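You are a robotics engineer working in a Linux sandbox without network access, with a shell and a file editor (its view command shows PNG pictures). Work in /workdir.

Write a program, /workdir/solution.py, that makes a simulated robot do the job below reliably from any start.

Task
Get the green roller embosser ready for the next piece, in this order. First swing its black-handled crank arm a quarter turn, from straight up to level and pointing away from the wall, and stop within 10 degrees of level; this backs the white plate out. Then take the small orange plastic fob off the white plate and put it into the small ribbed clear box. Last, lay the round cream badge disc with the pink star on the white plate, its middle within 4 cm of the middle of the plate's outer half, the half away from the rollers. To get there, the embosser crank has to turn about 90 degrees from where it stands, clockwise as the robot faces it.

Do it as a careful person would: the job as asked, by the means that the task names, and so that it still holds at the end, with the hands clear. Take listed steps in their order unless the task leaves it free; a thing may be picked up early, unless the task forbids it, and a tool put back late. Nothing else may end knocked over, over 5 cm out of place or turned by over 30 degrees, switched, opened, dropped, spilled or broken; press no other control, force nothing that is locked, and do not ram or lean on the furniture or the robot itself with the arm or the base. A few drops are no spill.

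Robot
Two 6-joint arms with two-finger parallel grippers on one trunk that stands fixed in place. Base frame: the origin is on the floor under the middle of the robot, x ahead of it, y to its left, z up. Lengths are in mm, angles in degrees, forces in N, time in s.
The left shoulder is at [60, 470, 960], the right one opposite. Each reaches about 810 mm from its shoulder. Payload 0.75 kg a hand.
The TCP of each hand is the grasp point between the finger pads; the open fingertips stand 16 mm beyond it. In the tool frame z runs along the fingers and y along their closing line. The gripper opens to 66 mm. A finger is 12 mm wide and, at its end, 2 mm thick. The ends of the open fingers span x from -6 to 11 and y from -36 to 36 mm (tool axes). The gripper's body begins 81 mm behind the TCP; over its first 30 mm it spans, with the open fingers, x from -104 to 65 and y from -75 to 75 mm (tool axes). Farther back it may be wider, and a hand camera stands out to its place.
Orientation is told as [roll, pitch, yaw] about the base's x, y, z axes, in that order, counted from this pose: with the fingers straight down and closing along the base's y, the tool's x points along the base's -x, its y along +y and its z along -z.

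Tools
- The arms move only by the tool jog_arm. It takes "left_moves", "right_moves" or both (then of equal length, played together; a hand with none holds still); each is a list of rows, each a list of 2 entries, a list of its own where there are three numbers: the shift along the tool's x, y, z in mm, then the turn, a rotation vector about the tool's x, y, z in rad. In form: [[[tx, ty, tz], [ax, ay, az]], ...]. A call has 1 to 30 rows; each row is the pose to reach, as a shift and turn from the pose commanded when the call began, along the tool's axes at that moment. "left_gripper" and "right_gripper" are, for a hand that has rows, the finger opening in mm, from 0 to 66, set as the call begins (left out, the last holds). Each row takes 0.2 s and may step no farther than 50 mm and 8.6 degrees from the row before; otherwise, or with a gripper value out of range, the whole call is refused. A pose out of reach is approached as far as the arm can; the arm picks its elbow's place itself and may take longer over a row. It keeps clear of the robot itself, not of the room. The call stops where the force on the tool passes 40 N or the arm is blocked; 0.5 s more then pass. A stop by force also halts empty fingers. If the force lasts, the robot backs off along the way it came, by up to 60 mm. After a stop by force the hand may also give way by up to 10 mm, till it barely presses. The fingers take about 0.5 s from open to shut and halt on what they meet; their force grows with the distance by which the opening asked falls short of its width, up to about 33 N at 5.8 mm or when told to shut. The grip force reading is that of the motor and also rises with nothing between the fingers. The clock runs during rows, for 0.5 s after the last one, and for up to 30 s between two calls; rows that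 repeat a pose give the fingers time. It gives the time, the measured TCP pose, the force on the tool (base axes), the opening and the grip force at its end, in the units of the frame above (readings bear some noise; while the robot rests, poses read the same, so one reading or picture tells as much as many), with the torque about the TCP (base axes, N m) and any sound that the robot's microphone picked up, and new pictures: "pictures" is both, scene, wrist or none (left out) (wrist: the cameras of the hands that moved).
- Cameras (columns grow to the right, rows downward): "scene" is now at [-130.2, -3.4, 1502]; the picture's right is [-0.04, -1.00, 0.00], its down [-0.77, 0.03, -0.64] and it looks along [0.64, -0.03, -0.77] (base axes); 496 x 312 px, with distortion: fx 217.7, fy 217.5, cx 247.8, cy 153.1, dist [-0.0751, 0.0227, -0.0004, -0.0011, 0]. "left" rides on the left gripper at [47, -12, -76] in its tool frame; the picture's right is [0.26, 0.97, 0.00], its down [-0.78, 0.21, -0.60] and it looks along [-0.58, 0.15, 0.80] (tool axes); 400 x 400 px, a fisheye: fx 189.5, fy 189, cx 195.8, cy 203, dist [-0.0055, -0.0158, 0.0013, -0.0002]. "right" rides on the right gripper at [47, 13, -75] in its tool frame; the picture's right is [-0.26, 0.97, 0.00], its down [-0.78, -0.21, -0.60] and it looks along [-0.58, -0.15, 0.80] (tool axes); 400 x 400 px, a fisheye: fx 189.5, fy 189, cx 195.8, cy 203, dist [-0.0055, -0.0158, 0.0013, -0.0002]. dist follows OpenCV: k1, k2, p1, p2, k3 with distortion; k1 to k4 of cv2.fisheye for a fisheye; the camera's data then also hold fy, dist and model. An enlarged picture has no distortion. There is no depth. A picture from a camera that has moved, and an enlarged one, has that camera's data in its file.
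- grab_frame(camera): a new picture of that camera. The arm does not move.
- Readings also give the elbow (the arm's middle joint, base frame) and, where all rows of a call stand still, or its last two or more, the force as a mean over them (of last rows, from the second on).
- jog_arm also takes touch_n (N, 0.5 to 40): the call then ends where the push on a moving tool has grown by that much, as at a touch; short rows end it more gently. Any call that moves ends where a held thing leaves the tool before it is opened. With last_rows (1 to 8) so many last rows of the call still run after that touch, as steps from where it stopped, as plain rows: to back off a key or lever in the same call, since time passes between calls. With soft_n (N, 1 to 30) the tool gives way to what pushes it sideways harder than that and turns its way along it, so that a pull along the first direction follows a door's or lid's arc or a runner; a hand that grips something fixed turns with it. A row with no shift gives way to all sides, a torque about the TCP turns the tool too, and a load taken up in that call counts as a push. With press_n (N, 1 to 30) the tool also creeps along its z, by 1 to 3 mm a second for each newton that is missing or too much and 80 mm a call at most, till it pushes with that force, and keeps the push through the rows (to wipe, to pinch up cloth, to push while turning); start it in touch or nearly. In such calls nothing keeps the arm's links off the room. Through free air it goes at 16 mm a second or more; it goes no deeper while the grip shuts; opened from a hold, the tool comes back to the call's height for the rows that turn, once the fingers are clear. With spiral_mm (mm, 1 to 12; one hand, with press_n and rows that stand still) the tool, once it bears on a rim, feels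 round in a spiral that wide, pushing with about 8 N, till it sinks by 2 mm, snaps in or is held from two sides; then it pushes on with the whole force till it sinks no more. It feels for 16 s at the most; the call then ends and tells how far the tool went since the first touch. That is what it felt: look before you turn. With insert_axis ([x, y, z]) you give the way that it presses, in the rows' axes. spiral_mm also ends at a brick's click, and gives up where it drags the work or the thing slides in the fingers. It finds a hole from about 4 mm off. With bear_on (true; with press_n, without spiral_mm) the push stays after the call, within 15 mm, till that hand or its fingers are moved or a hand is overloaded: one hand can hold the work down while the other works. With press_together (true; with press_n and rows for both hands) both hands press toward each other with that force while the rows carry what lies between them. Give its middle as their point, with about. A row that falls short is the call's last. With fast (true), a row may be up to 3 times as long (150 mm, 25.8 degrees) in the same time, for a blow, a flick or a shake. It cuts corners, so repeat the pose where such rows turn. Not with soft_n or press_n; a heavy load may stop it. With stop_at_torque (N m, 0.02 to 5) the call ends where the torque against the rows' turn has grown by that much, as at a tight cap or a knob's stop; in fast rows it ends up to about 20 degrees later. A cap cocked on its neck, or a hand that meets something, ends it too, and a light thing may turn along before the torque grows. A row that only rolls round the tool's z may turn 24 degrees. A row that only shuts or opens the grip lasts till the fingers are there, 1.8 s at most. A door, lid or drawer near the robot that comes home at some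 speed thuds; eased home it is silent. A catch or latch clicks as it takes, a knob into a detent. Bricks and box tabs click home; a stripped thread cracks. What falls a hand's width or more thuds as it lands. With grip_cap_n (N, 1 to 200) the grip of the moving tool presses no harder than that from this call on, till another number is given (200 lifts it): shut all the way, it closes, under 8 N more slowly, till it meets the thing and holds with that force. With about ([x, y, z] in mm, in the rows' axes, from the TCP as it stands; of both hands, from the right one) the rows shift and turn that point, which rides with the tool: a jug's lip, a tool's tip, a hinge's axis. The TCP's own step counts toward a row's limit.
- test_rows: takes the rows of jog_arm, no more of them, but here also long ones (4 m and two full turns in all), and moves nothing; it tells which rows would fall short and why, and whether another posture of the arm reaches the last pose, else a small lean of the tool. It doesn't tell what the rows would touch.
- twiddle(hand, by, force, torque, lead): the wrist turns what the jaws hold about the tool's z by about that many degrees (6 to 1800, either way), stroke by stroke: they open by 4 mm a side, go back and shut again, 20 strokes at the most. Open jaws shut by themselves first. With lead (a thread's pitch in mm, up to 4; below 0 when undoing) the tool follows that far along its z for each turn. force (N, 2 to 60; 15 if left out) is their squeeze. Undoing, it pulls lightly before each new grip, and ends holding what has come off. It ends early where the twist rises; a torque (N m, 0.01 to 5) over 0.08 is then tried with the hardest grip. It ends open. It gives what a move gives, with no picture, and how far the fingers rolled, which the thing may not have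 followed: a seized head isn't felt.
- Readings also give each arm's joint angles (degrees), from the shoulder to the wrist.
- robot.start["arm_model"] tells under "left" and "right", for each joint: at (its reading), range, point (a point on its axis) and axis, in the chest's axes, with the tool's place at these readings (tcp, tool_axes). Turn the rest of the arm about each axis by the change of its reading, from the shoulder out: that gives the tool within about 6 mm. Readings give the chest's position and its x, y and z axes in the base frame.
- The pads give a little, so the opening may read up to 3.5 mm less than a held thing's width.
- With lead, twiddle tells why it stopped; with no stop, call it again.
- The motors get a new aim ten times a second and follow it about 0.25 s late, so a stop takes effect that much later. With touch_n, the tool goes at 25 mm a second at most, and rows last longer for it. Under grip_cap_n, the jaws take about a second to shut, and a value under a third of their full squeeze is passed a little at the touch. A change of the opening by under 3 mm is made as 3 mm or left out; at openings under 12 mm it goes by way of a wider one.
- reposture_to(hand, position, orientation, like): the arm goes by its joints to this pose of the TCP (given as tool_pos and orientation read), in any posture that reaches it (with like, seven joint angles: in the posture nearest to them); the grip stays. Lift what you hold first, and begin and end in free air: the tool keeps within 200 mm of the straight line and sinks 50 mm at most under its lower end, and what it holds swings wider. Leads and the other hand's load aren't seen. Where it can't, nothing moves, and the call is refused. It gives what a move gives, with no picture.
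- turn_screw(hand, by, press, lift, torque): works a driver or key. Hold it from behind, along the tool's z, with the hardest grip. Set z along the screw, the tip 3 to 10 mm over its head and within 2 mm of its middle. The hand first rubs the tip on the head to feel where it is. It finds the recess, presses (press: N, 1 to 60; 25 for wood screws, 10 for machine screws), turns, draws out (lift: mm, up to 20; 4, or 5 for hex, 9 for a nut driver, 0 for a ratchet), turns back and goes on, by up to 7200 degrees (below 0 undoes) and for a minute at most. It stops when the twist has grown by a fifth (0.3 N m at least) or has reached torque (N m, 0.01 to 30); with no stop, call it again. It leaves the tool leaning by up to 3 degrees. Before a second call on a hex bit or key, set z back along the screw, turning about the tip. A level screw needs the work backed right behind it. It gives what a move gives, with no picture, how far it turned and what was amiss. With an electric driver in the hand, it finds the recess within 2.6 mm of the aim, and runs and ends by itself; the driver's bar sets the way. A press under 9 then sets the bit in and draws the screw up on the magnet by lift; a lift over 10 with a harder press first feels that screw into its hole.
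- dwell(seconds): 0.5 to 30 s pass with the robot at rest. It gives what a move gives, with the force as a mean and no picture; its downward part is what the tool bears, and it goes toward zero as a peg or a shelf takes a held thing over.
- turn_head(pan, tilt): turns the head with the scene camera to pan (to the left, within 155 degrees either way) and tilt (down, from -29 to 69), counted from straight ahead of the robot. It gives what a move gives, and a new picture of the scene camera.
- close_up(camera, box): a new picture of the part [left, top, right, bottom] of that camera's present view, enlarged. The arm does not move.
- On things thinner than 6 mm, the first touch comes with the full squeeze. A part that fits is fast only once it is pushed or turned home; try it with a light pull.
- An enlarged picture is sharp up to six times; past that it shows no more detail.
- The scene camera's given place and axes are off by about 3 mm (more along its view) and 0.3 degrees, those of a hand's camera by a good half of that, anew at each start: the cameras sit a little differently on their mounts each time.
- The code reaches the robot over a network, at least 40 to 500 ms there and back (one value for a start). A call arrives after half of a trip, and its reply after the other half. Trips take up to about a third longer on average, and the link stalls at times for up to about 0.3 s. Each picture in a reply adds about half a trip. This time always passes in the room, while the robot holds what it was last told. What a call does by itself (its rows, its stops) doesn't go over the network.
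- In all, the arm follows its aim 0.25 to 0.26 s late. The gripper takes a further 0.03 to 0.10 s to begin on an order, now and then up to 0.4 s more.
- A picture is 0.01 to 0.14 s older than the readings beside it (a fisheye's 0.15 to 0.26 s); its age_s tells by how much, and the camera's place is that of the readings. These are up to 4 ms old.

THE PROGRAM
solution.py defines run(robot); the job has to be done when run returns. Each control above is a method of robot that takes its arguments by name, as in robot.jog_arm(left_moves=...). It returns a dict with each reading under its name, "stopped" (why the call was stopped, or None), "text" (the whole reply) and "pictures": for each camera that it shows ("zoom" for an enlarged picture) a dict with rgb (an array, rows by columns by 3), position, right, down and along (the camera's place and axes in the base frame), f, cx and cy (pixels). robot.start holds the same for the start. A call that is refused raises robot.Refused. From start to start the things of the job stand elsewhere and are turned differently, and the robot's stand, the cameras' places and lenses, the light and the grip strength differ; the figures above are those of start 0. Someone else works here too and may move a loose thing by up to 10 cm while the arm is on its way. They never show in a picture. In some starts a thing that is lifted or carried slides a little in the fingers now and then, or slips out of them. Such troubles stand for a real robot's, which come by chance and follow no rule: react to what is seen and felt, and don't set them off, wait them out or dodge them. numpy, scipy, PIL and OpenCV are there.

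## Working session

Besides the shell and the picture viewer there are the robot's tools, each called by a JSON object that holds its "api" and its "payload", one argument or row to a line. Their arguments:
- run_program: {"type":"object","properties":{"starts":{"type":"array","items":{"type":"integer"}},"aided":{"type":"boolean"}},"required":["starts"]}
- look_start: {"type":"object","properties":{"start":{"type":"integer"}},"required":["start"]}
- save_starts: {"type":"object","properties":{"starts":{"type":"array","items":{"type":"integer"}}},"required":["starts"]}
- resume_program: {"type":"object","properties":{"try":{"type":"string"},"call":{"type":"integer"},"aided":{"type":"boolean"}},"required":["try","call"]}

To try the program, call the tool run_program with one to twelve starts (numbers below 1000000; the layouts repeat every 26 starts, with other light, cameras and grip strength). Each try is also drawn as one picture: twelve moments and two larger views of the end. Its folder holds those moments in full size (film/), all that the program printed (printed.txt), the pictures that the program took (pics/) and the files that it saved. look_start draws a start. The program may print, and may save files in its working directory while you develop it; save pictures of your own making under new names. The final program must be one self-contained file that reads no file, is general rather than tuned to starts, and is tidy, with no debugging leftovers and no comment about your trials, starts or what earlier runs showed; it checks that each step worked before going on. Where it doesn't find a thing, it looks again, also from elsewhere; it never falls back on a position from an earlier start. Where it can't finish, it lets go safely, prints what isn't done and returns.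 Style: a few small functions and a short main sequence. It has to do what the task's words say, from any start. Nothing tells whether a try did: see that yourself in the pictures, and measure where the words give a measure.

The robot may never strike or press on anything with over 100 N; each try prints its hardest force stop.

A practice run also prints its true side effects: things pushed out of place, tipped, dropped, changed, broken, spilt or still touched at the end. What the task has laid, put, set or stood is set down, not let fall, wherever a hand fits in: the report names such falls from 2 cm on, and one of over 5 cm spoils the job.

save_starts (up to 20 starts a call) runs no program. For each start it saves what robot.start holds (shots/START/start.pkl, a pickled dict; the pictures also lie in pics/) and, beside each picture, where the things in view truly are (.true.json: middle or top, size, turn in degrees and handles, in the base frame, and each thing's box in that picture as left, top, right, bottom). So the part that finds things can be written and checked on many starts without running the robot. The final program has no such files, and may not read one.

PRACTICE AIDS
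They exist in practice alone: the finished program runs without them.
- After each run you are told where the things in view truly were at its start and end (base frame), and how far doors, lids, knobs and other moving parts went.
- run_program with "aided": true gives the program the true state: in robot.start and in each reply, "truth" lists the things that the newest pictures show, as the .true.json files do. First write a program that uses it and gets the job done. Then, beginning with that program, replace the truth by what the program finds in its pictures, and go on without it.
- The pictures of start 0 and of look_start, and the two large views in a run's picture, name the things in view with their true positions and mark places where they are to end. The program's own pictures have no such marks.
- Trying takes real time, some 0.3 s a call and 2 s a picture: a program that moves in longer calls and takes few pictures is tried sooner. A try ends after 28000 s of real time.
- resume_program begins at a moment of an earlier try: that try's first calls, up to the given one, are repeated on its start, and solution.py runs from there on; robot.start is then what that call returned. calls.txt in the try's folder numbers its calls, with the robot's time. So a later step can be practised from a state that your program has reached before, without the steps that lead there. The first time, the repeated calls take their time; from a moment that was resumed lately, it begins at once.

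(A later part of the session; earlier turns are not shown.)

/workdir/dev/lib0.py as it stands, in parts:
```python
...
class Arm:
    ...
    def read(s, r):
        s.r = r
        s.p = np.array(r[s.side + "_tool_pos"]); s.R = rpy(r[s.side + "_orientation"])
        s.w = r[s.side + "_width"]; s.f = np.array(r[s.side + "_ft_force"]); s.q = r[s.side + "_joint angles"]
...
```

View /workdir/dev/a.png

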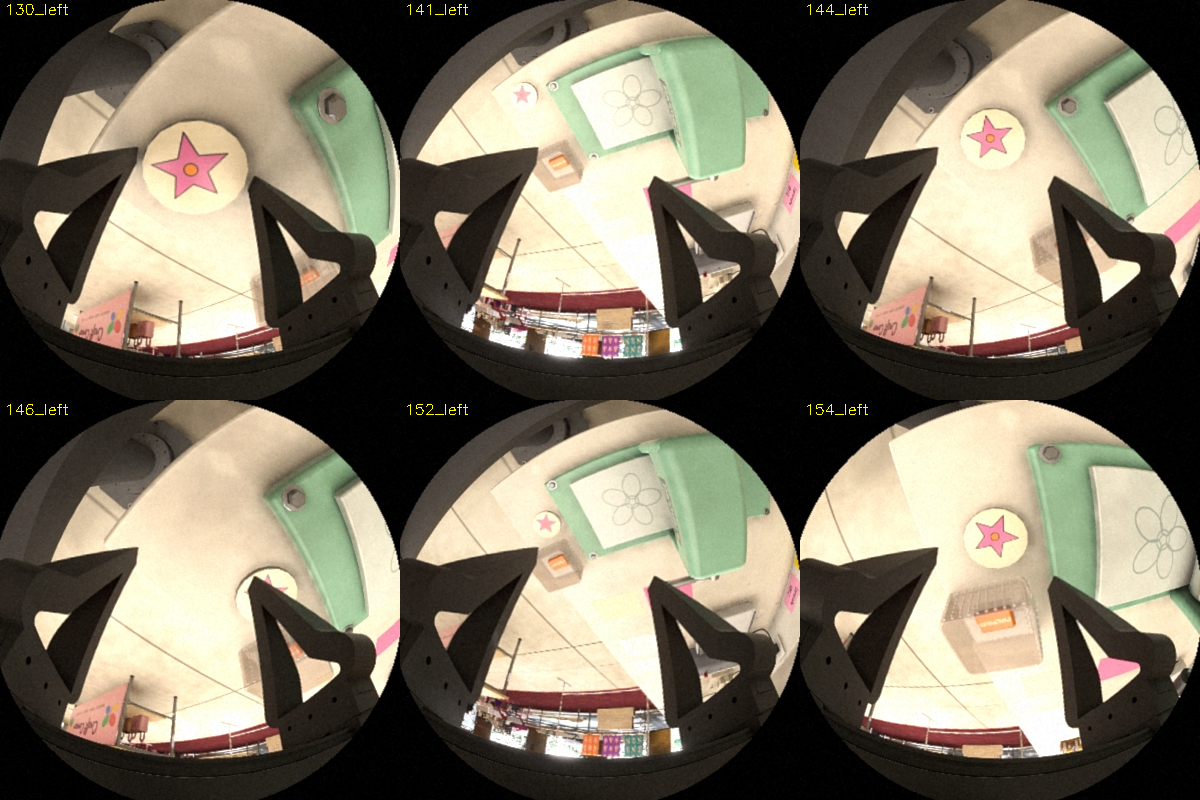

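{"api": "run_program", "payload": {
  "starts": [87,88,89,90,91,92,93,94,95,96,97,98]
}}

```text
start 87: the program ran to its end; ended at 243 s after 116 calls; force stops 0; side effects: none; picture: runs/025_start87/film.png
truly, at the start (base frame, mm): embosser crank middle [551.0, 300.0, 977.0], turned to 180.0 degrees (shut 0.0, open 720.0); prepaid fob middle [420.0, 195.0, 835.0], turned -90.0 degrees; ribbed clear box middle [490.0, 25.0, 825.0], turned -90.0 degrees; printed badge front middle [330.0, 30.0, 802.0], turned -90.0 degrees; embosser platen top top [420.0, 245.0, 831.0], turned 0.0 degrees; embosser platen middle [420.0, 245.0, 826.0], slid to 55.0 (shut 0.0, open 220.0); glitter shaker middle [560.0, 634.0, 1278.0], turned 8.0 degrees
truly, at the end (base frame, mm): embosser crank middle [551.0, 248.0, 927.0], turned to 92.1 degrees (shut 0.0, open 720.0); prepaid fob middle [502.0, 19.0, 808.0], turned -47.0 degrees; ribbed clear box middle [489.0, 28.0, 825.0], turned -89.0 degrees; printed badge front middle [419.0, 169.0, 833.0], turned -74.0 degrees; embosser platen top top [420.0, 218.0, 831.0], turned 0.0 degrees; embosser roller middle [420.0, 300.0, 853.0], turned to 73.3 degrees (shut 0.0, open 360.0); glitter shaker middle [560.0, 634.0, 1278.0], turned 8.0 degrees; embosser platen middle [420.0, 218.0, 826.0], slid to 28.1 (shut 0.0, open 220.0); glitter shaker middle [603.0, 634.0, 1278.0], turned 0.0 degrees
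truly, parts that move: embosser crank turns from 0 (shut) to 720 (open) degrees: 180 at the start, 92.1 to 180.7 on the way, 92.1 at the end; embosser platen slides from 0 (shut) to 220 (open) mm: 55 at the start, 28.1 to 55.2 on the way, 28.1 at the end; embosser roller turns from 0 (shut) to 360 (open) degrees: 73.4 at the start, 73.3 to 73.4 on the way, 73.3 at the end
All done.

start 88: the program ran to its end; ended at 195 s after 116 calls; force stops 0; side effects: none; picture: runs/025_start88/film.png
truly, at the start (base frame, mm): embosser crank middle [501.0, 200.0, 977.0], turned to 180.0 degrees (shut 0.0, open 720.0); prepaid fob middle [370.0, 95.0, 835.0], turned -90.0 degrees; ribbed clear box middle [440.0, -75.0, 825.0], turned -90.0 degrees; printed badge front middle [280.0, -70.0, 802.0], turned -90.0 degrees; embosser platen top top [370.0, 145.0, 831.0], turned 0.0 degrees; glitter shaker middle [598.0, 534.0, 1278.0], turned 3.0 degrees; glitter shaker middle [641.0, 534.0, 1278.0], turned 13.0 degrees; embosser roller middle [370.0, 200.0, 853.0], turned to 143.2 degrees (shut 0.0, open 360.0); glitter shaker middle [699.0, 532.0, 1278.0], turned 12.0 degrees
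truly, at the end (base frame, mm): embosser crank middle [501.0, 148.0, 926.0], turned to 91.0 degrees (shut 0.0, open 720.0); prepaid fob middle [440.0, -77.0, 808.0], turned -178.0 degrees; ribbed clear box middle [440.0, -76.0, 825.0], turned -90.0 degrees; printed badge front middle [371.0, 67.0, 833.0], turned -89.0 degrees; embosser platen top top [370.0, 118.0, 831.0], turned 0.0 degrees; glitter shaker middle [510.0, 534.0, 1278.0], turned 8.0 degrees; glitter shaker middle [553.0, 534.0, 1278.0], turned 0.0 degrees; glitter shaker middle [598.0, 534.0, 1278.0], turned 3.0 degrees; embosser roller middle [370.0, 200.0, 853.0], turned to 72.4 degrees (shut 0.0, open 360.0); taped case of key rings middle [570.0, 605.0, 1310.0], turned 0.0 degrees; glitter shaker middle [641.0, 534.0, 1278.0], turned 13.0 degrees; embosser platen middle [370.0, 118.0, 826.0], slid to 27.8 (shut 0.0, open 220.0)
truly, parts that move: embosser crank turns from 0 (shut) to 720 (open) degrees: 180 at the start, 91 to 180 on the way, 91 at the end; embosser roller turns from 0 (shut) to 360 (open) degrees: 143.2 at the start, 72.4 to 143.2 on the way, 72.4 at the end; embosser platen slides from 0 (shut) to 220 (open) mm: 55 at the start, 27.8 to 55 on the way, 27.8 at the end
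All done.

start 89: the program ran to its end; ended at 237 s after 112 calls; force stops 0; side effects: none; picture: runs/025_start89/film.png
truly, at the start (base frame, mm): embosser crank middle [501.0, 200.0, 977.0], turned to 180.0 degrees (shut 0.0, open 720.0); prepaid fob middle [370.0, 95.0, 835.0], turned -90.0 degrees; ribbed clear box middle [440.0, -75.0, 825.0], turned -90.0 degrees; printed badge front middle [280.0, -70.0, 802.0], turned -90.0 degrees; embosser platen top top [370.0, 145.0, 831.0], turned 0.0 degrees; glitter shaker middle [510.0, 534.0, 1278.0], turned 8.0 degrees; glitter shaker middle [553.0, 534.0, 1278.0], turned 0.0 degrees; glitter shaker middle [598.0, 534.0, 1278.0], turned 3.0 degrees; glitter shaker middle [641.0, 534.0, 1278.0], turned 13.0 degrees; embosser roller middle [370.0, 200.0, 853.0], turned to 143.2 degrees (shut 0.0, open 360.0); glitter shaker middle [699.0, 532.0, 1278.0], turned 12.0 degrees
truly, at the end (base frame, mm): embosser crank middle [501.0, 148.0, 925.0], turned to 89.7 degrees (shut 0.0, open 720.0); prepaid fob middle [439.0, -73.0, 808.0], turned -90.0 degrees; ribbed clear box middle [440.0, -75.0, 825.0], turned -90.0 degrees; printed badge front middle [372.0, 68.0, 833.0], turned -90.0 degrees; embosser platen top top [370.0, 117.0, 831.0], turned 0.0 degrees; embosser roller middle [370.0, 200.0, 853.0], turned to 71.4 degrees (shut 0.0, open 360.0); embosser platen middle [370.0, 117.0, 826.0], slid to 27.4 (shut 0.0, open 220.0)
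truly, parts that move: embosser crank turns from 0 (shut) to 720 (open) degrees: 180 at the start, 89.7 to 181.4 on the way, 89.7 at the end; embosser roller turns from 0 (shut) to 360 (open) degrees: 143.2 at the start, 71.4 to 144.4 on the way, 71.4 at the end; embosser platen slides from 0 (shut) to 220 (open) mm: 55 at the start, 27.4 to 55.4 on the way, 27.4 at the end
All done.

start 90: the program ran to its end; ended at 250 s after 138 calls; force stops 0; side effects: none; picture: runs/025_start90/film.png
truly, at the start (base frame, mm): embosser crank middle [501.0, 250.0, 977.0], turned to 180.0 degrees (shut 0.0, open 720.0); prepaid fob middle [370.0, 145.0, 835.0], turned -90.0 degrees; ribbed clear box middle [440.0, -25.0, 825.0], turned -90.0 degrees; printed badge front middle [280.0, -20.0, 802.0], turned -90.0 degrees; embosser platen top top [370.0, 195.0, 831.0], turned 0.0 degrees; embosser platen middle [370.0, 195.0, 826.0], slid to 55.0 (shut 0.0, open 220.0)
truly, at the end (base frame, mm): embosser crank middle [501.0, 198.0, 926.0], turned to 91.4 degrees (shut 0.0, open 720.0); prepaid fob middle [453.0, -35.0, 808.0], turned -45.0 degrees; ribbed clear box middle [440.0, -25.0, 825.0], turned -90.0 degrees; printed badge front middle [370.0, 120.0, 833.0], turned -34.0 degrees; embosser platen top top [370.0, 168.0, 831.0], turned 0.0 degrees; embosser roller middle [370.0, 250.0, 853.0], turned to 72.7 degrees (shut 0.0, open 360.0); glitter shaker middle [553.0, 584.0, 1278.0], turned 0.0 degrees; glitter shaker middle [598.0, 584.0, 1278.0], turned 3.0 degrees; embosser platen middle [370.0, 168.0, 826.0], slid to 27.9 (shut 0.0, open 220.0); taped case of key rings middle [570.0, 655.0, 1310.0], turned 0.0 degrees; glitter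 shaker middle [641.0, 584.0, 1278.0], turned 13.0 degrees
truly, parts that move: embosser crank turns from 0 (shut) to 720 (open) degrees: 180 at the start, 91.4 to 180 on the way, 91.4 at the end; embosser platen slides from 0 (shut) to 220 (open) mm: 55 at the start, 27.9 to 55 on the way, 27.9 at the end; embosser roller turns from 0 (shut) to 360 (open) degrees: 72.8 at the start, 72.7 to 72.8 on the way, 72.7 at the end
Trouble: the badge slipped out
All done.

start 91: the program ran to its end; ended at 233 s after 129 calls; force stops 0; side effects: none; picture: runs/025_start91/film.png
truly, at the start (base frame, mm): embosser crank middle [551.0, 350.0, 977.0], turned to 180.0 degrees (shut 0.0, open 720.0); prepaid fob middle [420.0, 245.0, 835.0], turned -90.0 degrees; ribbed clear box middle [490.0, 75.0, 825.0], turned -90.0 degrees; printed badge front middle [330.0, 80.0, 802.0], turned -90.0 degrees; embosser platen top top [420.0, 295.0, 831.0], turned 0.0 degrees; embosser platen middle [420.0, 295.0, 826.0], slid to 55.0 (shut 0.0, open 220.0)
truly, at the end (base frame, mm): embosser crank middle [551.0, 298.0, 925.0], turned to 90.5 degrees (shut 0.0, open 720.0); prepaid fob middle [488.0, 78.0, 808.0], turned 0.0 degrees; ribbed clear box middle [490.0, 75.0, 825.0], turned -90.0 degrees; printed badge front middle [423.0, 217.0, 833.0], turned -74.0 degrees; embosser platen top top [420.0, 268.0, 831.0], turned 0.0 degrees; embosser roller middle [420.0, 350.0, 853.0], turned to 72.0 degrees (shut 0.0, open 360.0); embosser platen middle [420.0, 268.0, 826.0], slid to 27.7 (shut 0.0, open 220.0); glitter shaker middle [560.0, 684.0, 1278.0], turned 8.0 degrees
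truly, parts that move: embosser crank turns from 0 (shut) to 720 (open) degrees: 180 at the start, 90.5 to 180.4 on the way, 90.5 at the end; embosser platen slides from 0 (shut) to 220 (open) mm: 55 at the start, 27.7 to 55.1 on the way, 27.7 at the end; embosser roller turns from 0 (shut) to 360 (open) degrees: 73.1 at the start, 72 to 73.1 on the way, 72 at the end
All done.

start 92: the program ran to its end; ended at 203 s after 114 calls; force stops 0; side effects: none; picture: runs/025_start92/film.png
truly, at the start (base frame, mm): embosser crank middle [501.0, 300.0, 977.0], turned to 180.0 degrees (shut 0.0, open 720.0); prepaid fob middle [370.0, 195.0, 835.0], turned -90.0 degrees; ribbed clear box middle [440.0, 25.0, 825.0], turned -90.0 degrees; printed badge front middle [280.0, 30.0, 802.0], turned -90.0 degrees; embosser platen top top [370.0, 245.0, 831.0], turned 0.0 degrees; embosser platen middle [370.0, 245.0, 826.0], slid to 55.0 (shut 0.0, open 220.0)
truly, at the end (base frame, mm): embosser crank middle [501.0, 248.0, 927.0], turned to 91.8 degrees (shut 0.0, open 720.0); prepaid fob middle [442.0, 26.0, 808.0], turned -90.0 degrees; ribbed clear box middle [441.0, 25.0, 825.0], turned -90.0 degrees; printed badge front middle [370.0, 169.0, 833.0], turned -74.0 degrees; embosser platen top top [370.0, 218.0, 831.0], turned 0.0 degrees; embosser roller middle [370.0, 300.0, 853.0], turned to 73.0 degrees (shut 0.0, open 360.0); embosser platen middle [370.0, 218.0, 826.0], slid to 28.0 (shut 0.0, open 220.0)
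truly, parts that move: embosser crank turns from 0 (shut) to 720 (open) degrees: 180 at the start, 91.8 to 180 on the way, 91.8 at the end; embosser platen slides from 0 (shut) to 220 (open) mm: 55 at the start, 28 to 55 on the way, 28 at the end; embosser roller turns from 0 (shut) to 360 (open) degrees: 73.2 at the start, 73 to 73.2 on the way, 73 at the end
All done.

start 93: the program ran to its end; ended at 185 s after 110 calls; force stops 0; side effects: none; picture: runs/025_start93/film.png
truly, at the start (base frame, mm): embosser crank middle [501.0, 300.0, 977.0], turned to 180.0 degrees (shut 0.0, open 720.0); prepaid fob middle [370.0, 195.0, 835.0], turned -90.0 degrees; ribbed clear box middle [440.0, 25.0, 825.0], turned -90.0 degrees; printed badge front middle [280.0, 30.0, 802.0], turned -90.0 degrees; embosser platen top top [370.0, 245.0, 831.0], turned 0.0 degrees; embosser platen middle [370.0, 245.0, 826.0], slid to 55.0 (shut 0.0, open 220.0)
truly, at the end (base frame, mm): embosser crank middle [501.0, 248.0, 927.0], turned to 92.4 degrees (shut 0.0, open 720.0); prepaid fob middle [441.0, 27.0, 808.0], turned -85.0 degrees; ribbed clear box middle [440.0, 25.0, 825.0], turned -90.0 degrees; printed badge front middle [370.0, 169.0, 833.0], turned -74.0 degrees; embosser platen top top [370.0, 218.0, 831.0], turned 0.0 degrees; embosser roller middle [370.0, 300.0, 853.0], turned to 73.5 degrees (shut 0.0, open 360.0); embosser platen middle [370.0, 218.0, 826.0], slid to 28.2 (shut 0.0, open 220.0)
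truly, parts that move: embosser crank turns from 0 (shut) to 720 (open) degrees: 180 at the start, 92.4 to 180 on the way, 92.4 at the end; embosser platen slides from 0 (shut) to 220 (open) mm: 55 at the start, 28.2 to 55 on the way, 28.2 at the end; embosser roller turns from 0 (shut) to 360 (open) degrees: 73.6 at the start, 73.5 to 73.6 on the way, 73.5 at the end
All done.

start 94: the program ran to its end; ended at 216 s after 113 calls; force stops 0; side effects: none; picture: runs/025_start94/film.png
truly, at the start (base frame, mm): embosser crank middle [501.0, 300.0, 977.0], turned to 180.0 degrees (shut 0.0, open 720.0); prepaid fob middle [370.0, 195.0, 835.0], turned -90.0 degrees; ribbed clear box middle [440.0, 25.0, 825.0], turned -90.0 degrees; printed badge front middle [280.0, 30.0, 802.0], turned -90.0 degrees; embosser platen top top [370.0, 245.0, 831.0], turned 0.0 degrees; embosser platen middle [370.0, 245.0, 826.0], slid to 55.0 (shut 0.0, open 220.0)
truly, at the end (base frame, mm): embosser crank middle [501.0, 248.0, 927.0], turned to 91.9 degrees (shut 0.0, open 720.0); prepaid fob middle [439.0, 28.0, 808.0], turned -90.0 degrees; ribbed clear box middle [440.0, 25.0, 825.0], turned -90.0 degrees; printed badge front middle [372.0, 167.0, 833.0], turned -73.0 degrees; embosser platen top top [370.0, 218.0, 831.0], turned 0.0 degrees; embosser roller middle [370.0, 300.0, 853.0], turned to 73.1 degrees (shut 0.0, open 360.0); embosser platen middle [370.0, 218.0, 826.0], slid to 28.1 (shut 0.0, open 220.0)
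truly, parts that move: embosser crank turns from 0 (shut) to 720 (open) degrees: 180 at the start, 91.9 to 180.2 on the way, 91.9 at the end; embosser platen slides from 0 (shut) to 220 (open) mm: 55 at the start, 28.1 to 55 on the way, 28.1 at the end; embosser roller turns from 0 (shut) to 360 (open) degrees: 73.2 at the start, 73.1 to 73.2 on the way, 73.1 at the end
All done.

start 95: the program ran to its end; ended at 203 s after 112 calls; force stops 0; side effects: none; picture: runs/025_start95/film.png
truly, at the start (base frame, mm): embosser crank middle [551.0, 350.0, 977.0], turned to 180.0 degrees (shut 0.0, open 720.0); prepaid fob middle [420.0, 245.0, 835.0], turned -90.0 degrees; ribbed clear box middle [490.0, 75.0, 825.0], turned -90.0 degrees; printed badge front middle [330.0, 80.0, 802.0], turned -90.0 degrees; embosser platen top top [420.0, 295.0, 831.0], turned 0.0 degrees; embosser roller middle [420.0, 350.0, 853.0], turned to 143.2 degrees (shut 0.0, open 360.0); embosser platen middle [420.0, 295.0, 826.0], slid to 55.0 (shut 0.0, open 220.0)
truly, at the end (base frame, mm): embosser crank middle [551.0, 298.0, 926.0], turned to 91.3 degrees (shut 0.0, open 720.0); prepaid fob middle [487.0, 76.0, 808.0], turned 0.0 degrees; ribbed clear box middle [490.0, 75.0, 825.0], turned -90.0 degrees; printed badge front middle [419.0, 219.0, 833.0], turned -75.0 degrees; embosser platen top top [420.0, 268.0, 831.0], turned 0.0 degrees; embosser roller middle [420.0, 350.0, 853.0], turned to 72.6 degrees (shut 0.0, open 360.0); embosser platen middle [420.0, 268.0, 826.0], slid to 27.9 (shut 0.0, open 220.0); glitter shaker middle [560.0, 684.0, 1278.0], turned 8.0 degrees
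truly, parts that move: embosser crank turns from 0 (shut) to 720 (open) degrees: 180 at the start, 91.3 to 180.5 on the way, 91.3 at the end; embosser roller turns from 0 (shut) to 360 (open) degrees: 143.2 at the start, 72.6 to 143.6 on the way, 72.6 at the end; embosser platen slides from 0 (shut) to 220 (open) mm: 55 at the start, 27.9 to 55.1 on the way, 27.9 at the end
All done.

start 96: the program ran to its end; ended at 193 s after 113 calls; force stops 0; side effects: none; picture: runs/025_start96/film.png
truly, at the start (base frame, mm): embosser crank middle [501.0, 300.0, 977.0], turned to 180.0 degrees (shut 0.0, open 720.0); prepaid fob middle [370.0, 195.0, 835.0], turned -90.0 degrees; ribbed clear box middle [440.0, 25.0, 825.0], turned -90.0 degrees; printed badge front middle [280.0, 30.0, 802.0], turned -90.0 degrees; embosser platen top top [370.0, 245.0, 831.0], turned 0.0 degrees; glitter shaker middle [510.0, 634.0, 1278.0], turned 8.0 degrees; embosser platen middle [370.0, 245.0, 826.0], slid to 55.0 (shut 0.0, open 220.0); glitter shaker middle [553.0, 634.0, 1278.0], turned 0.0 degrees
truly, at the end (base frame, mm): embosser crank middle [501.0, 248.0, 927.0], turned to 92.0 degrees (shut 0.0, open 720.0); prepaid fob middle [437.0, 28.0, 808.0], turned -91.0 degrees; ribbed clear box middle [440.0, 25.0, 825.0], turned -90.0 degrees; printed badge front middle [371.0, 168.0, 833.0], turned -74.0 degrees; embosser platen top top [370.0, 218.0, 831.0], turned 0.0 degrees; embosser roller middle [370.0, 300.0, 853.0], turned to 73.2 degrees (shut 0.0, open 360.0); embosser platen middle [370.0, 218.0, 826.0], slid to 28.1 (shut 0.0, open 220.0)
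truly, parts that move: embosser crank turns from 0 (shut) to 720 (open) degrees: 180 at the start, 92 to 180 on the way, 92 at the end; embosser platen slides from 0 (shut) to 220 (open) mm: 55 at the start, 28.1 to 55 on the way, 28.1 at the end; embosser roller turns from 0 (shut) to 360 (open) degrees: 73.4 at the start, 73.2 to 73.4 on the way, 73.2 at the end
All done.

start 97: the program ran to its end; ended at 201 s after 108 calls; force stops 0; side effects: none; picture: runs/025_start97/film.png
truly, at the start (base frame, mm): embosser crank middle [501.0, 300.0, 977.0], turned to 180.0 degrees (shut 0.0, open 720.0); prepaid fob middle [370.0, 195.0, 835.0], turned -90.0 degrees; ribbed clear box middle [440.0, 25.0, 825.0], turned -90.0 degrees; printed badge front middle [280.0, 30.0, 802.0], turned -90.0 degrees; embosser platen top top [370.0, 245.0, 831.0], turned 0.0 degrees; embosser platen middle [370.0, 245.0, 826.0], slid to 55.0 (shut 0.0, open 220.0)
truly, at the end (base frame, mm): embosser crank middle [501.0, 248.0, 927.0], turned to 92.0 degrees (shut 0.0, open 720.0); prepaid fob middle [439.0, 27.0, 808.0], turned -91.0 degrees; ribbed clear box middle [440.0, 25.0, 825.0], turned -90.0 degrees; printed badge front middle [372.0, 168.0, 833.0], turned -75.0 degrees; embosser platen top top [370.0, 218.0, 831.0], turned 0.0 degrees; embosser roller middle [370.0, 300.0, 853.0], turned to 73.2 degrees (shut 0.0, open 360.0); embosser platen middle [370.0, 218.0, 826.0], slid to 28.1 (shut 0.0, open 220.0)
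truly, parts that move: embosser crank turns from 0 (shut) to 720 (open) degrees: 180 at the start, 92 to 180.4 on the way, 92 at the end; embosser platen slides from 0 (shut) to 220 (open) mm: 55 at the start, 28.1 to 55.1 on the way, 28.1 at the end; embosser roller turns from 0 (shut) to 360 (open) degrees: 73.2 at the start, 73.2 to 73.2 on the way, 73.2 at the end
All done.

start 98: the program ran to its end; ended at 236 s after 145 calls; force stops 0; side effects: none; picture: runs/025_start98/film.png
truly, at the start (base frame, mm): embosser crank middle [501.0, 300.0, 977.0], turned to 180.0 degrees (shut 0.0, open 720.0); prepaid fob middle [370.0, 195.0, 835.0], turned -90.0 degrees; ribbed clear box middle [440.0, 25.0, 825.0], turned -90.0 degrees; printed badge front middle [280.0, 30.0, 802.0], turned -90.0 degrees; embosser platen top top [370.0, 245.0, 831.0], turned 0.0 degrees; glitter shaker middle [510.0, 634.0, 1278.0], turned 8.0 degrees; embosser platen middle [370.0, 245.0, 826.0], slid to 55.0 (shut 0.0, open 220.0); glitter shaker middle [553.0, 634.0, 1278.0], turned 0.0 degrees
truly, at the end (base frame, mm): embosser crank middle [501.0, 248.0, 926.0], turned to 91.4 degrees (shut 0.0, open 720.0); prepaid fob middle [439.0, 27.0, 808.0], turned -90.0 degrees; ribbed clear box middle [440.0, 25.0, 825.0], turned -90.0 degrees; printed badge front middle [370.0, 170.0, 833.0], turned -30.0 degrees; embosser platen top top [370.0, 218.0, 831.0], turned 0.0 degrees; embosser roller middle [370.0, 300.0, 853.0], turned to 72.7 degrees (shut 0.0, open 360.0); glitter shaker middle [510.0, 634.0, 1278.0], turned 8.0 degrees; embosser platen middle [370.0, 218.0, 826.0], slid to 27.9 (shut 0.0, open 220.0); glitter shaker middle [641.0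, 634.0, 1278.0], turned 13.0 degrees
truly, parts that move: embosser crank turns from 0 (shut) to 720 (open) degrees: 180 at the start, 91.4 to 181.3 on the way, 91.4 at the end; embosser platen slides from 0 (shut) to 220 (open) mm: 55 at the start, 27.9 to 55.4 on the way, 27.9 at the end; embosser roller turns from 0 (shut) to 360 (open) degrees: 74.1 at the start, 72.7 to 74.1 on the way, 72.7 at the end
Trouble: the badge slipped out
All done.
```

{"api": "run_program", "payload": {
  "starts": [99,100]
}}

```text
start 99: the program ran to its end; ended at 184 s after 117 calls; force stops 0; side effects: none; picture: runs/026_start99/film.png
truly, at the start (base frame, mm): embosser crank middle [501.0, 200.0, 977.0], turned to 180.0 degrees (shut 0.0, open 720.0); prepaid fob middle [370.0, 95.0, 835.0], turned -90.0 degrees; ribbed clear box middle [440.0, -75.0, 825.0], turned -90.0 degrees; printed badge front middle [280.0, -70.0, 802.0], turned -90.0 degrees; embosser platen top top [370.0, 145.0, 831.0], turned 0.0 degrees; glitter shaker middle [510.0, 534.0, 1278.0], turned 8.0 degrees; glitter shaker middle [553.0, 534.0, 1278.0], turned 0.0 degrees; glitter shaker middle [598.0, 534.0, 1278.0], turned 3.0 degrees; taped case of key rings middle [570.0, 605.0, 1310.0], turned 0.0 degrees; glitter shaker middle [641.0, 534.0, 1278.0], turned 13.0 degrees; embosser roller middle [370.0, 200.0, 853.0], turned to 143.2 degrees (shut 0.0, open 360.0); glitter shaker middle [699.0, 532.0, 1278.0], turned 12.0 degrees
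truly, at the end (base frame, mm): embosser crank middle [501.0, 148.0, 925.0], turned to 89.7 degrees (shut 0.0, open 720.0); prepaid fob middle [439.0, -73.0, 808.0], turned -92.0 degrees; ribbed clear box middle [440.0, -75.0, 825.0], turned -90.0 degrees; printed badge front middle [372.0, 67.0, 833.0], turned -89.0 degrees; embosser platen top top [370.0, 117.0, 831.0], turned 0.0 degrees; glitter shaker middle [510.0, 534.0, 1278.0], turned 8.0 degrees; glitter shaker middle [553.0, 534.0, 1278.0], turned 0.0 degrees; embosser roller middle [370.0, 200.0, 853.0], turned to 71.4 degrees (shut 0.0, open 360.0); glitter shaker middle [598.0, 534.0, 1278.0], turned 3.0 degrees; taped case of key rings middle [570.0, 605.0, 1310.0], turned 0.0 degrees; glitter shaker middle [641.0, 534.0, 1278.0], turned 13.0 degrees; embosser platen middle [370.0, 117.0, 826.0], slid to 27.4 (shut 0.0, open 220.0)
truly, parts that move: embosser crank turns from 0 (shut) to 720 (open) degrees: 180 at the start, 89.7 to 180.4 on the way, 89.7 at the end; embosser roller turns from 0 (shut) to 360 (open) degrees: 143.2 at the start, 71.4 to 143.2 on the way, 71.4 at the end; embosser platen slides from 0 (shut) to 220 (open) mm: 55 at the start, 27.4 to 55.1 on the way, 27.4 at the end
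All done.

start 100: the program ran to its end; ended at 182 s after 111 calls; force stops 0; side effects: none; picture: runs/026_start100/film.png
truly, at the start (base frame, mm): embosser crank middle [501.0, 350.0, 977.0], turned to 180.0 degrees (shut 0.0, open 720.0); prepaid fob middle [370.0, 245.0, 835.0], turned -90.0 degrees; ribbed clear box middle [440.0, 75.0, 825.0], turned -90.0 degrees; printed badge front middle [280.0, 80.0, 802.0], turned -90.0 degrees; embosser platen top top [370.0, 295.0, 831.0], turned 0.0 degrees; embosser platen middle [370.0, 295.0, 826.0], slid to 55.0 (shut 0.0, open 220.0)
truly, at the end (base frame, mm): embosser crank middle [501.0, 298.0, 927.0], turned to 91.8 degrees (shut 0.0, open 720.0); prepaid fob middle [442.0, 78.0, 808.0], turned -88.0 degrees; ribbed clear box middle [441.0, 75.0, 825.0], turned -90.0 degrees; printed badge front middle [369.0, 220.0, 833.0], turned -75.0 degrees; embosser platen top top [370.0, 268.0, 831.0], turned 0.0 degrees; embosser roller middle [370.0, 350.0, 853.0], turned to 73.0 degrees (shut 0.0, open 360.0); embosser platen middle [370.0, 268.0, 826.0], slid to 28.0 (shut 0.0, open 220.0); glitter shaker middle [510.0, 684.0, 1278.0], turned 8.0 degrees; glitter shaker middle [553.0, 684.0, 1278.0], turned 0.0 degrees; glitter shaker middle [598.0, 684.0, 1278.0], turned 3.0 degrees
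truly, parts that move: embosser crank turns from 0 (shut) to 720 (open) degrees: 180 at the start, 91.8 to 180.3 on the way, 91.8 at the end; embosser platen slides from 0 (shut) to 220 (open) mm: 55 at the start, 28 to 55.1 on the way, 28 at the end; embosser roller turns from 0 (shut) to 360 (open) degrees: 73.1 at the start, 73 to 73.1 on the way, 73 at the end
All done.
```

```bash
cd /workdir && md5sum solution.py && wc -l solution.py && python3 -c "import ast;ast.parse(open('solution.py').read());print('parses')" && grep -nE "open\(|truth|pickle|\.save\(|imwrite|imread" solution.py || echo "no file access or truth use"
```

```text
9883297d43fa12fcd187d29b231e56dc  solution.py
994 solution.py
parses
no file access or truth use
```

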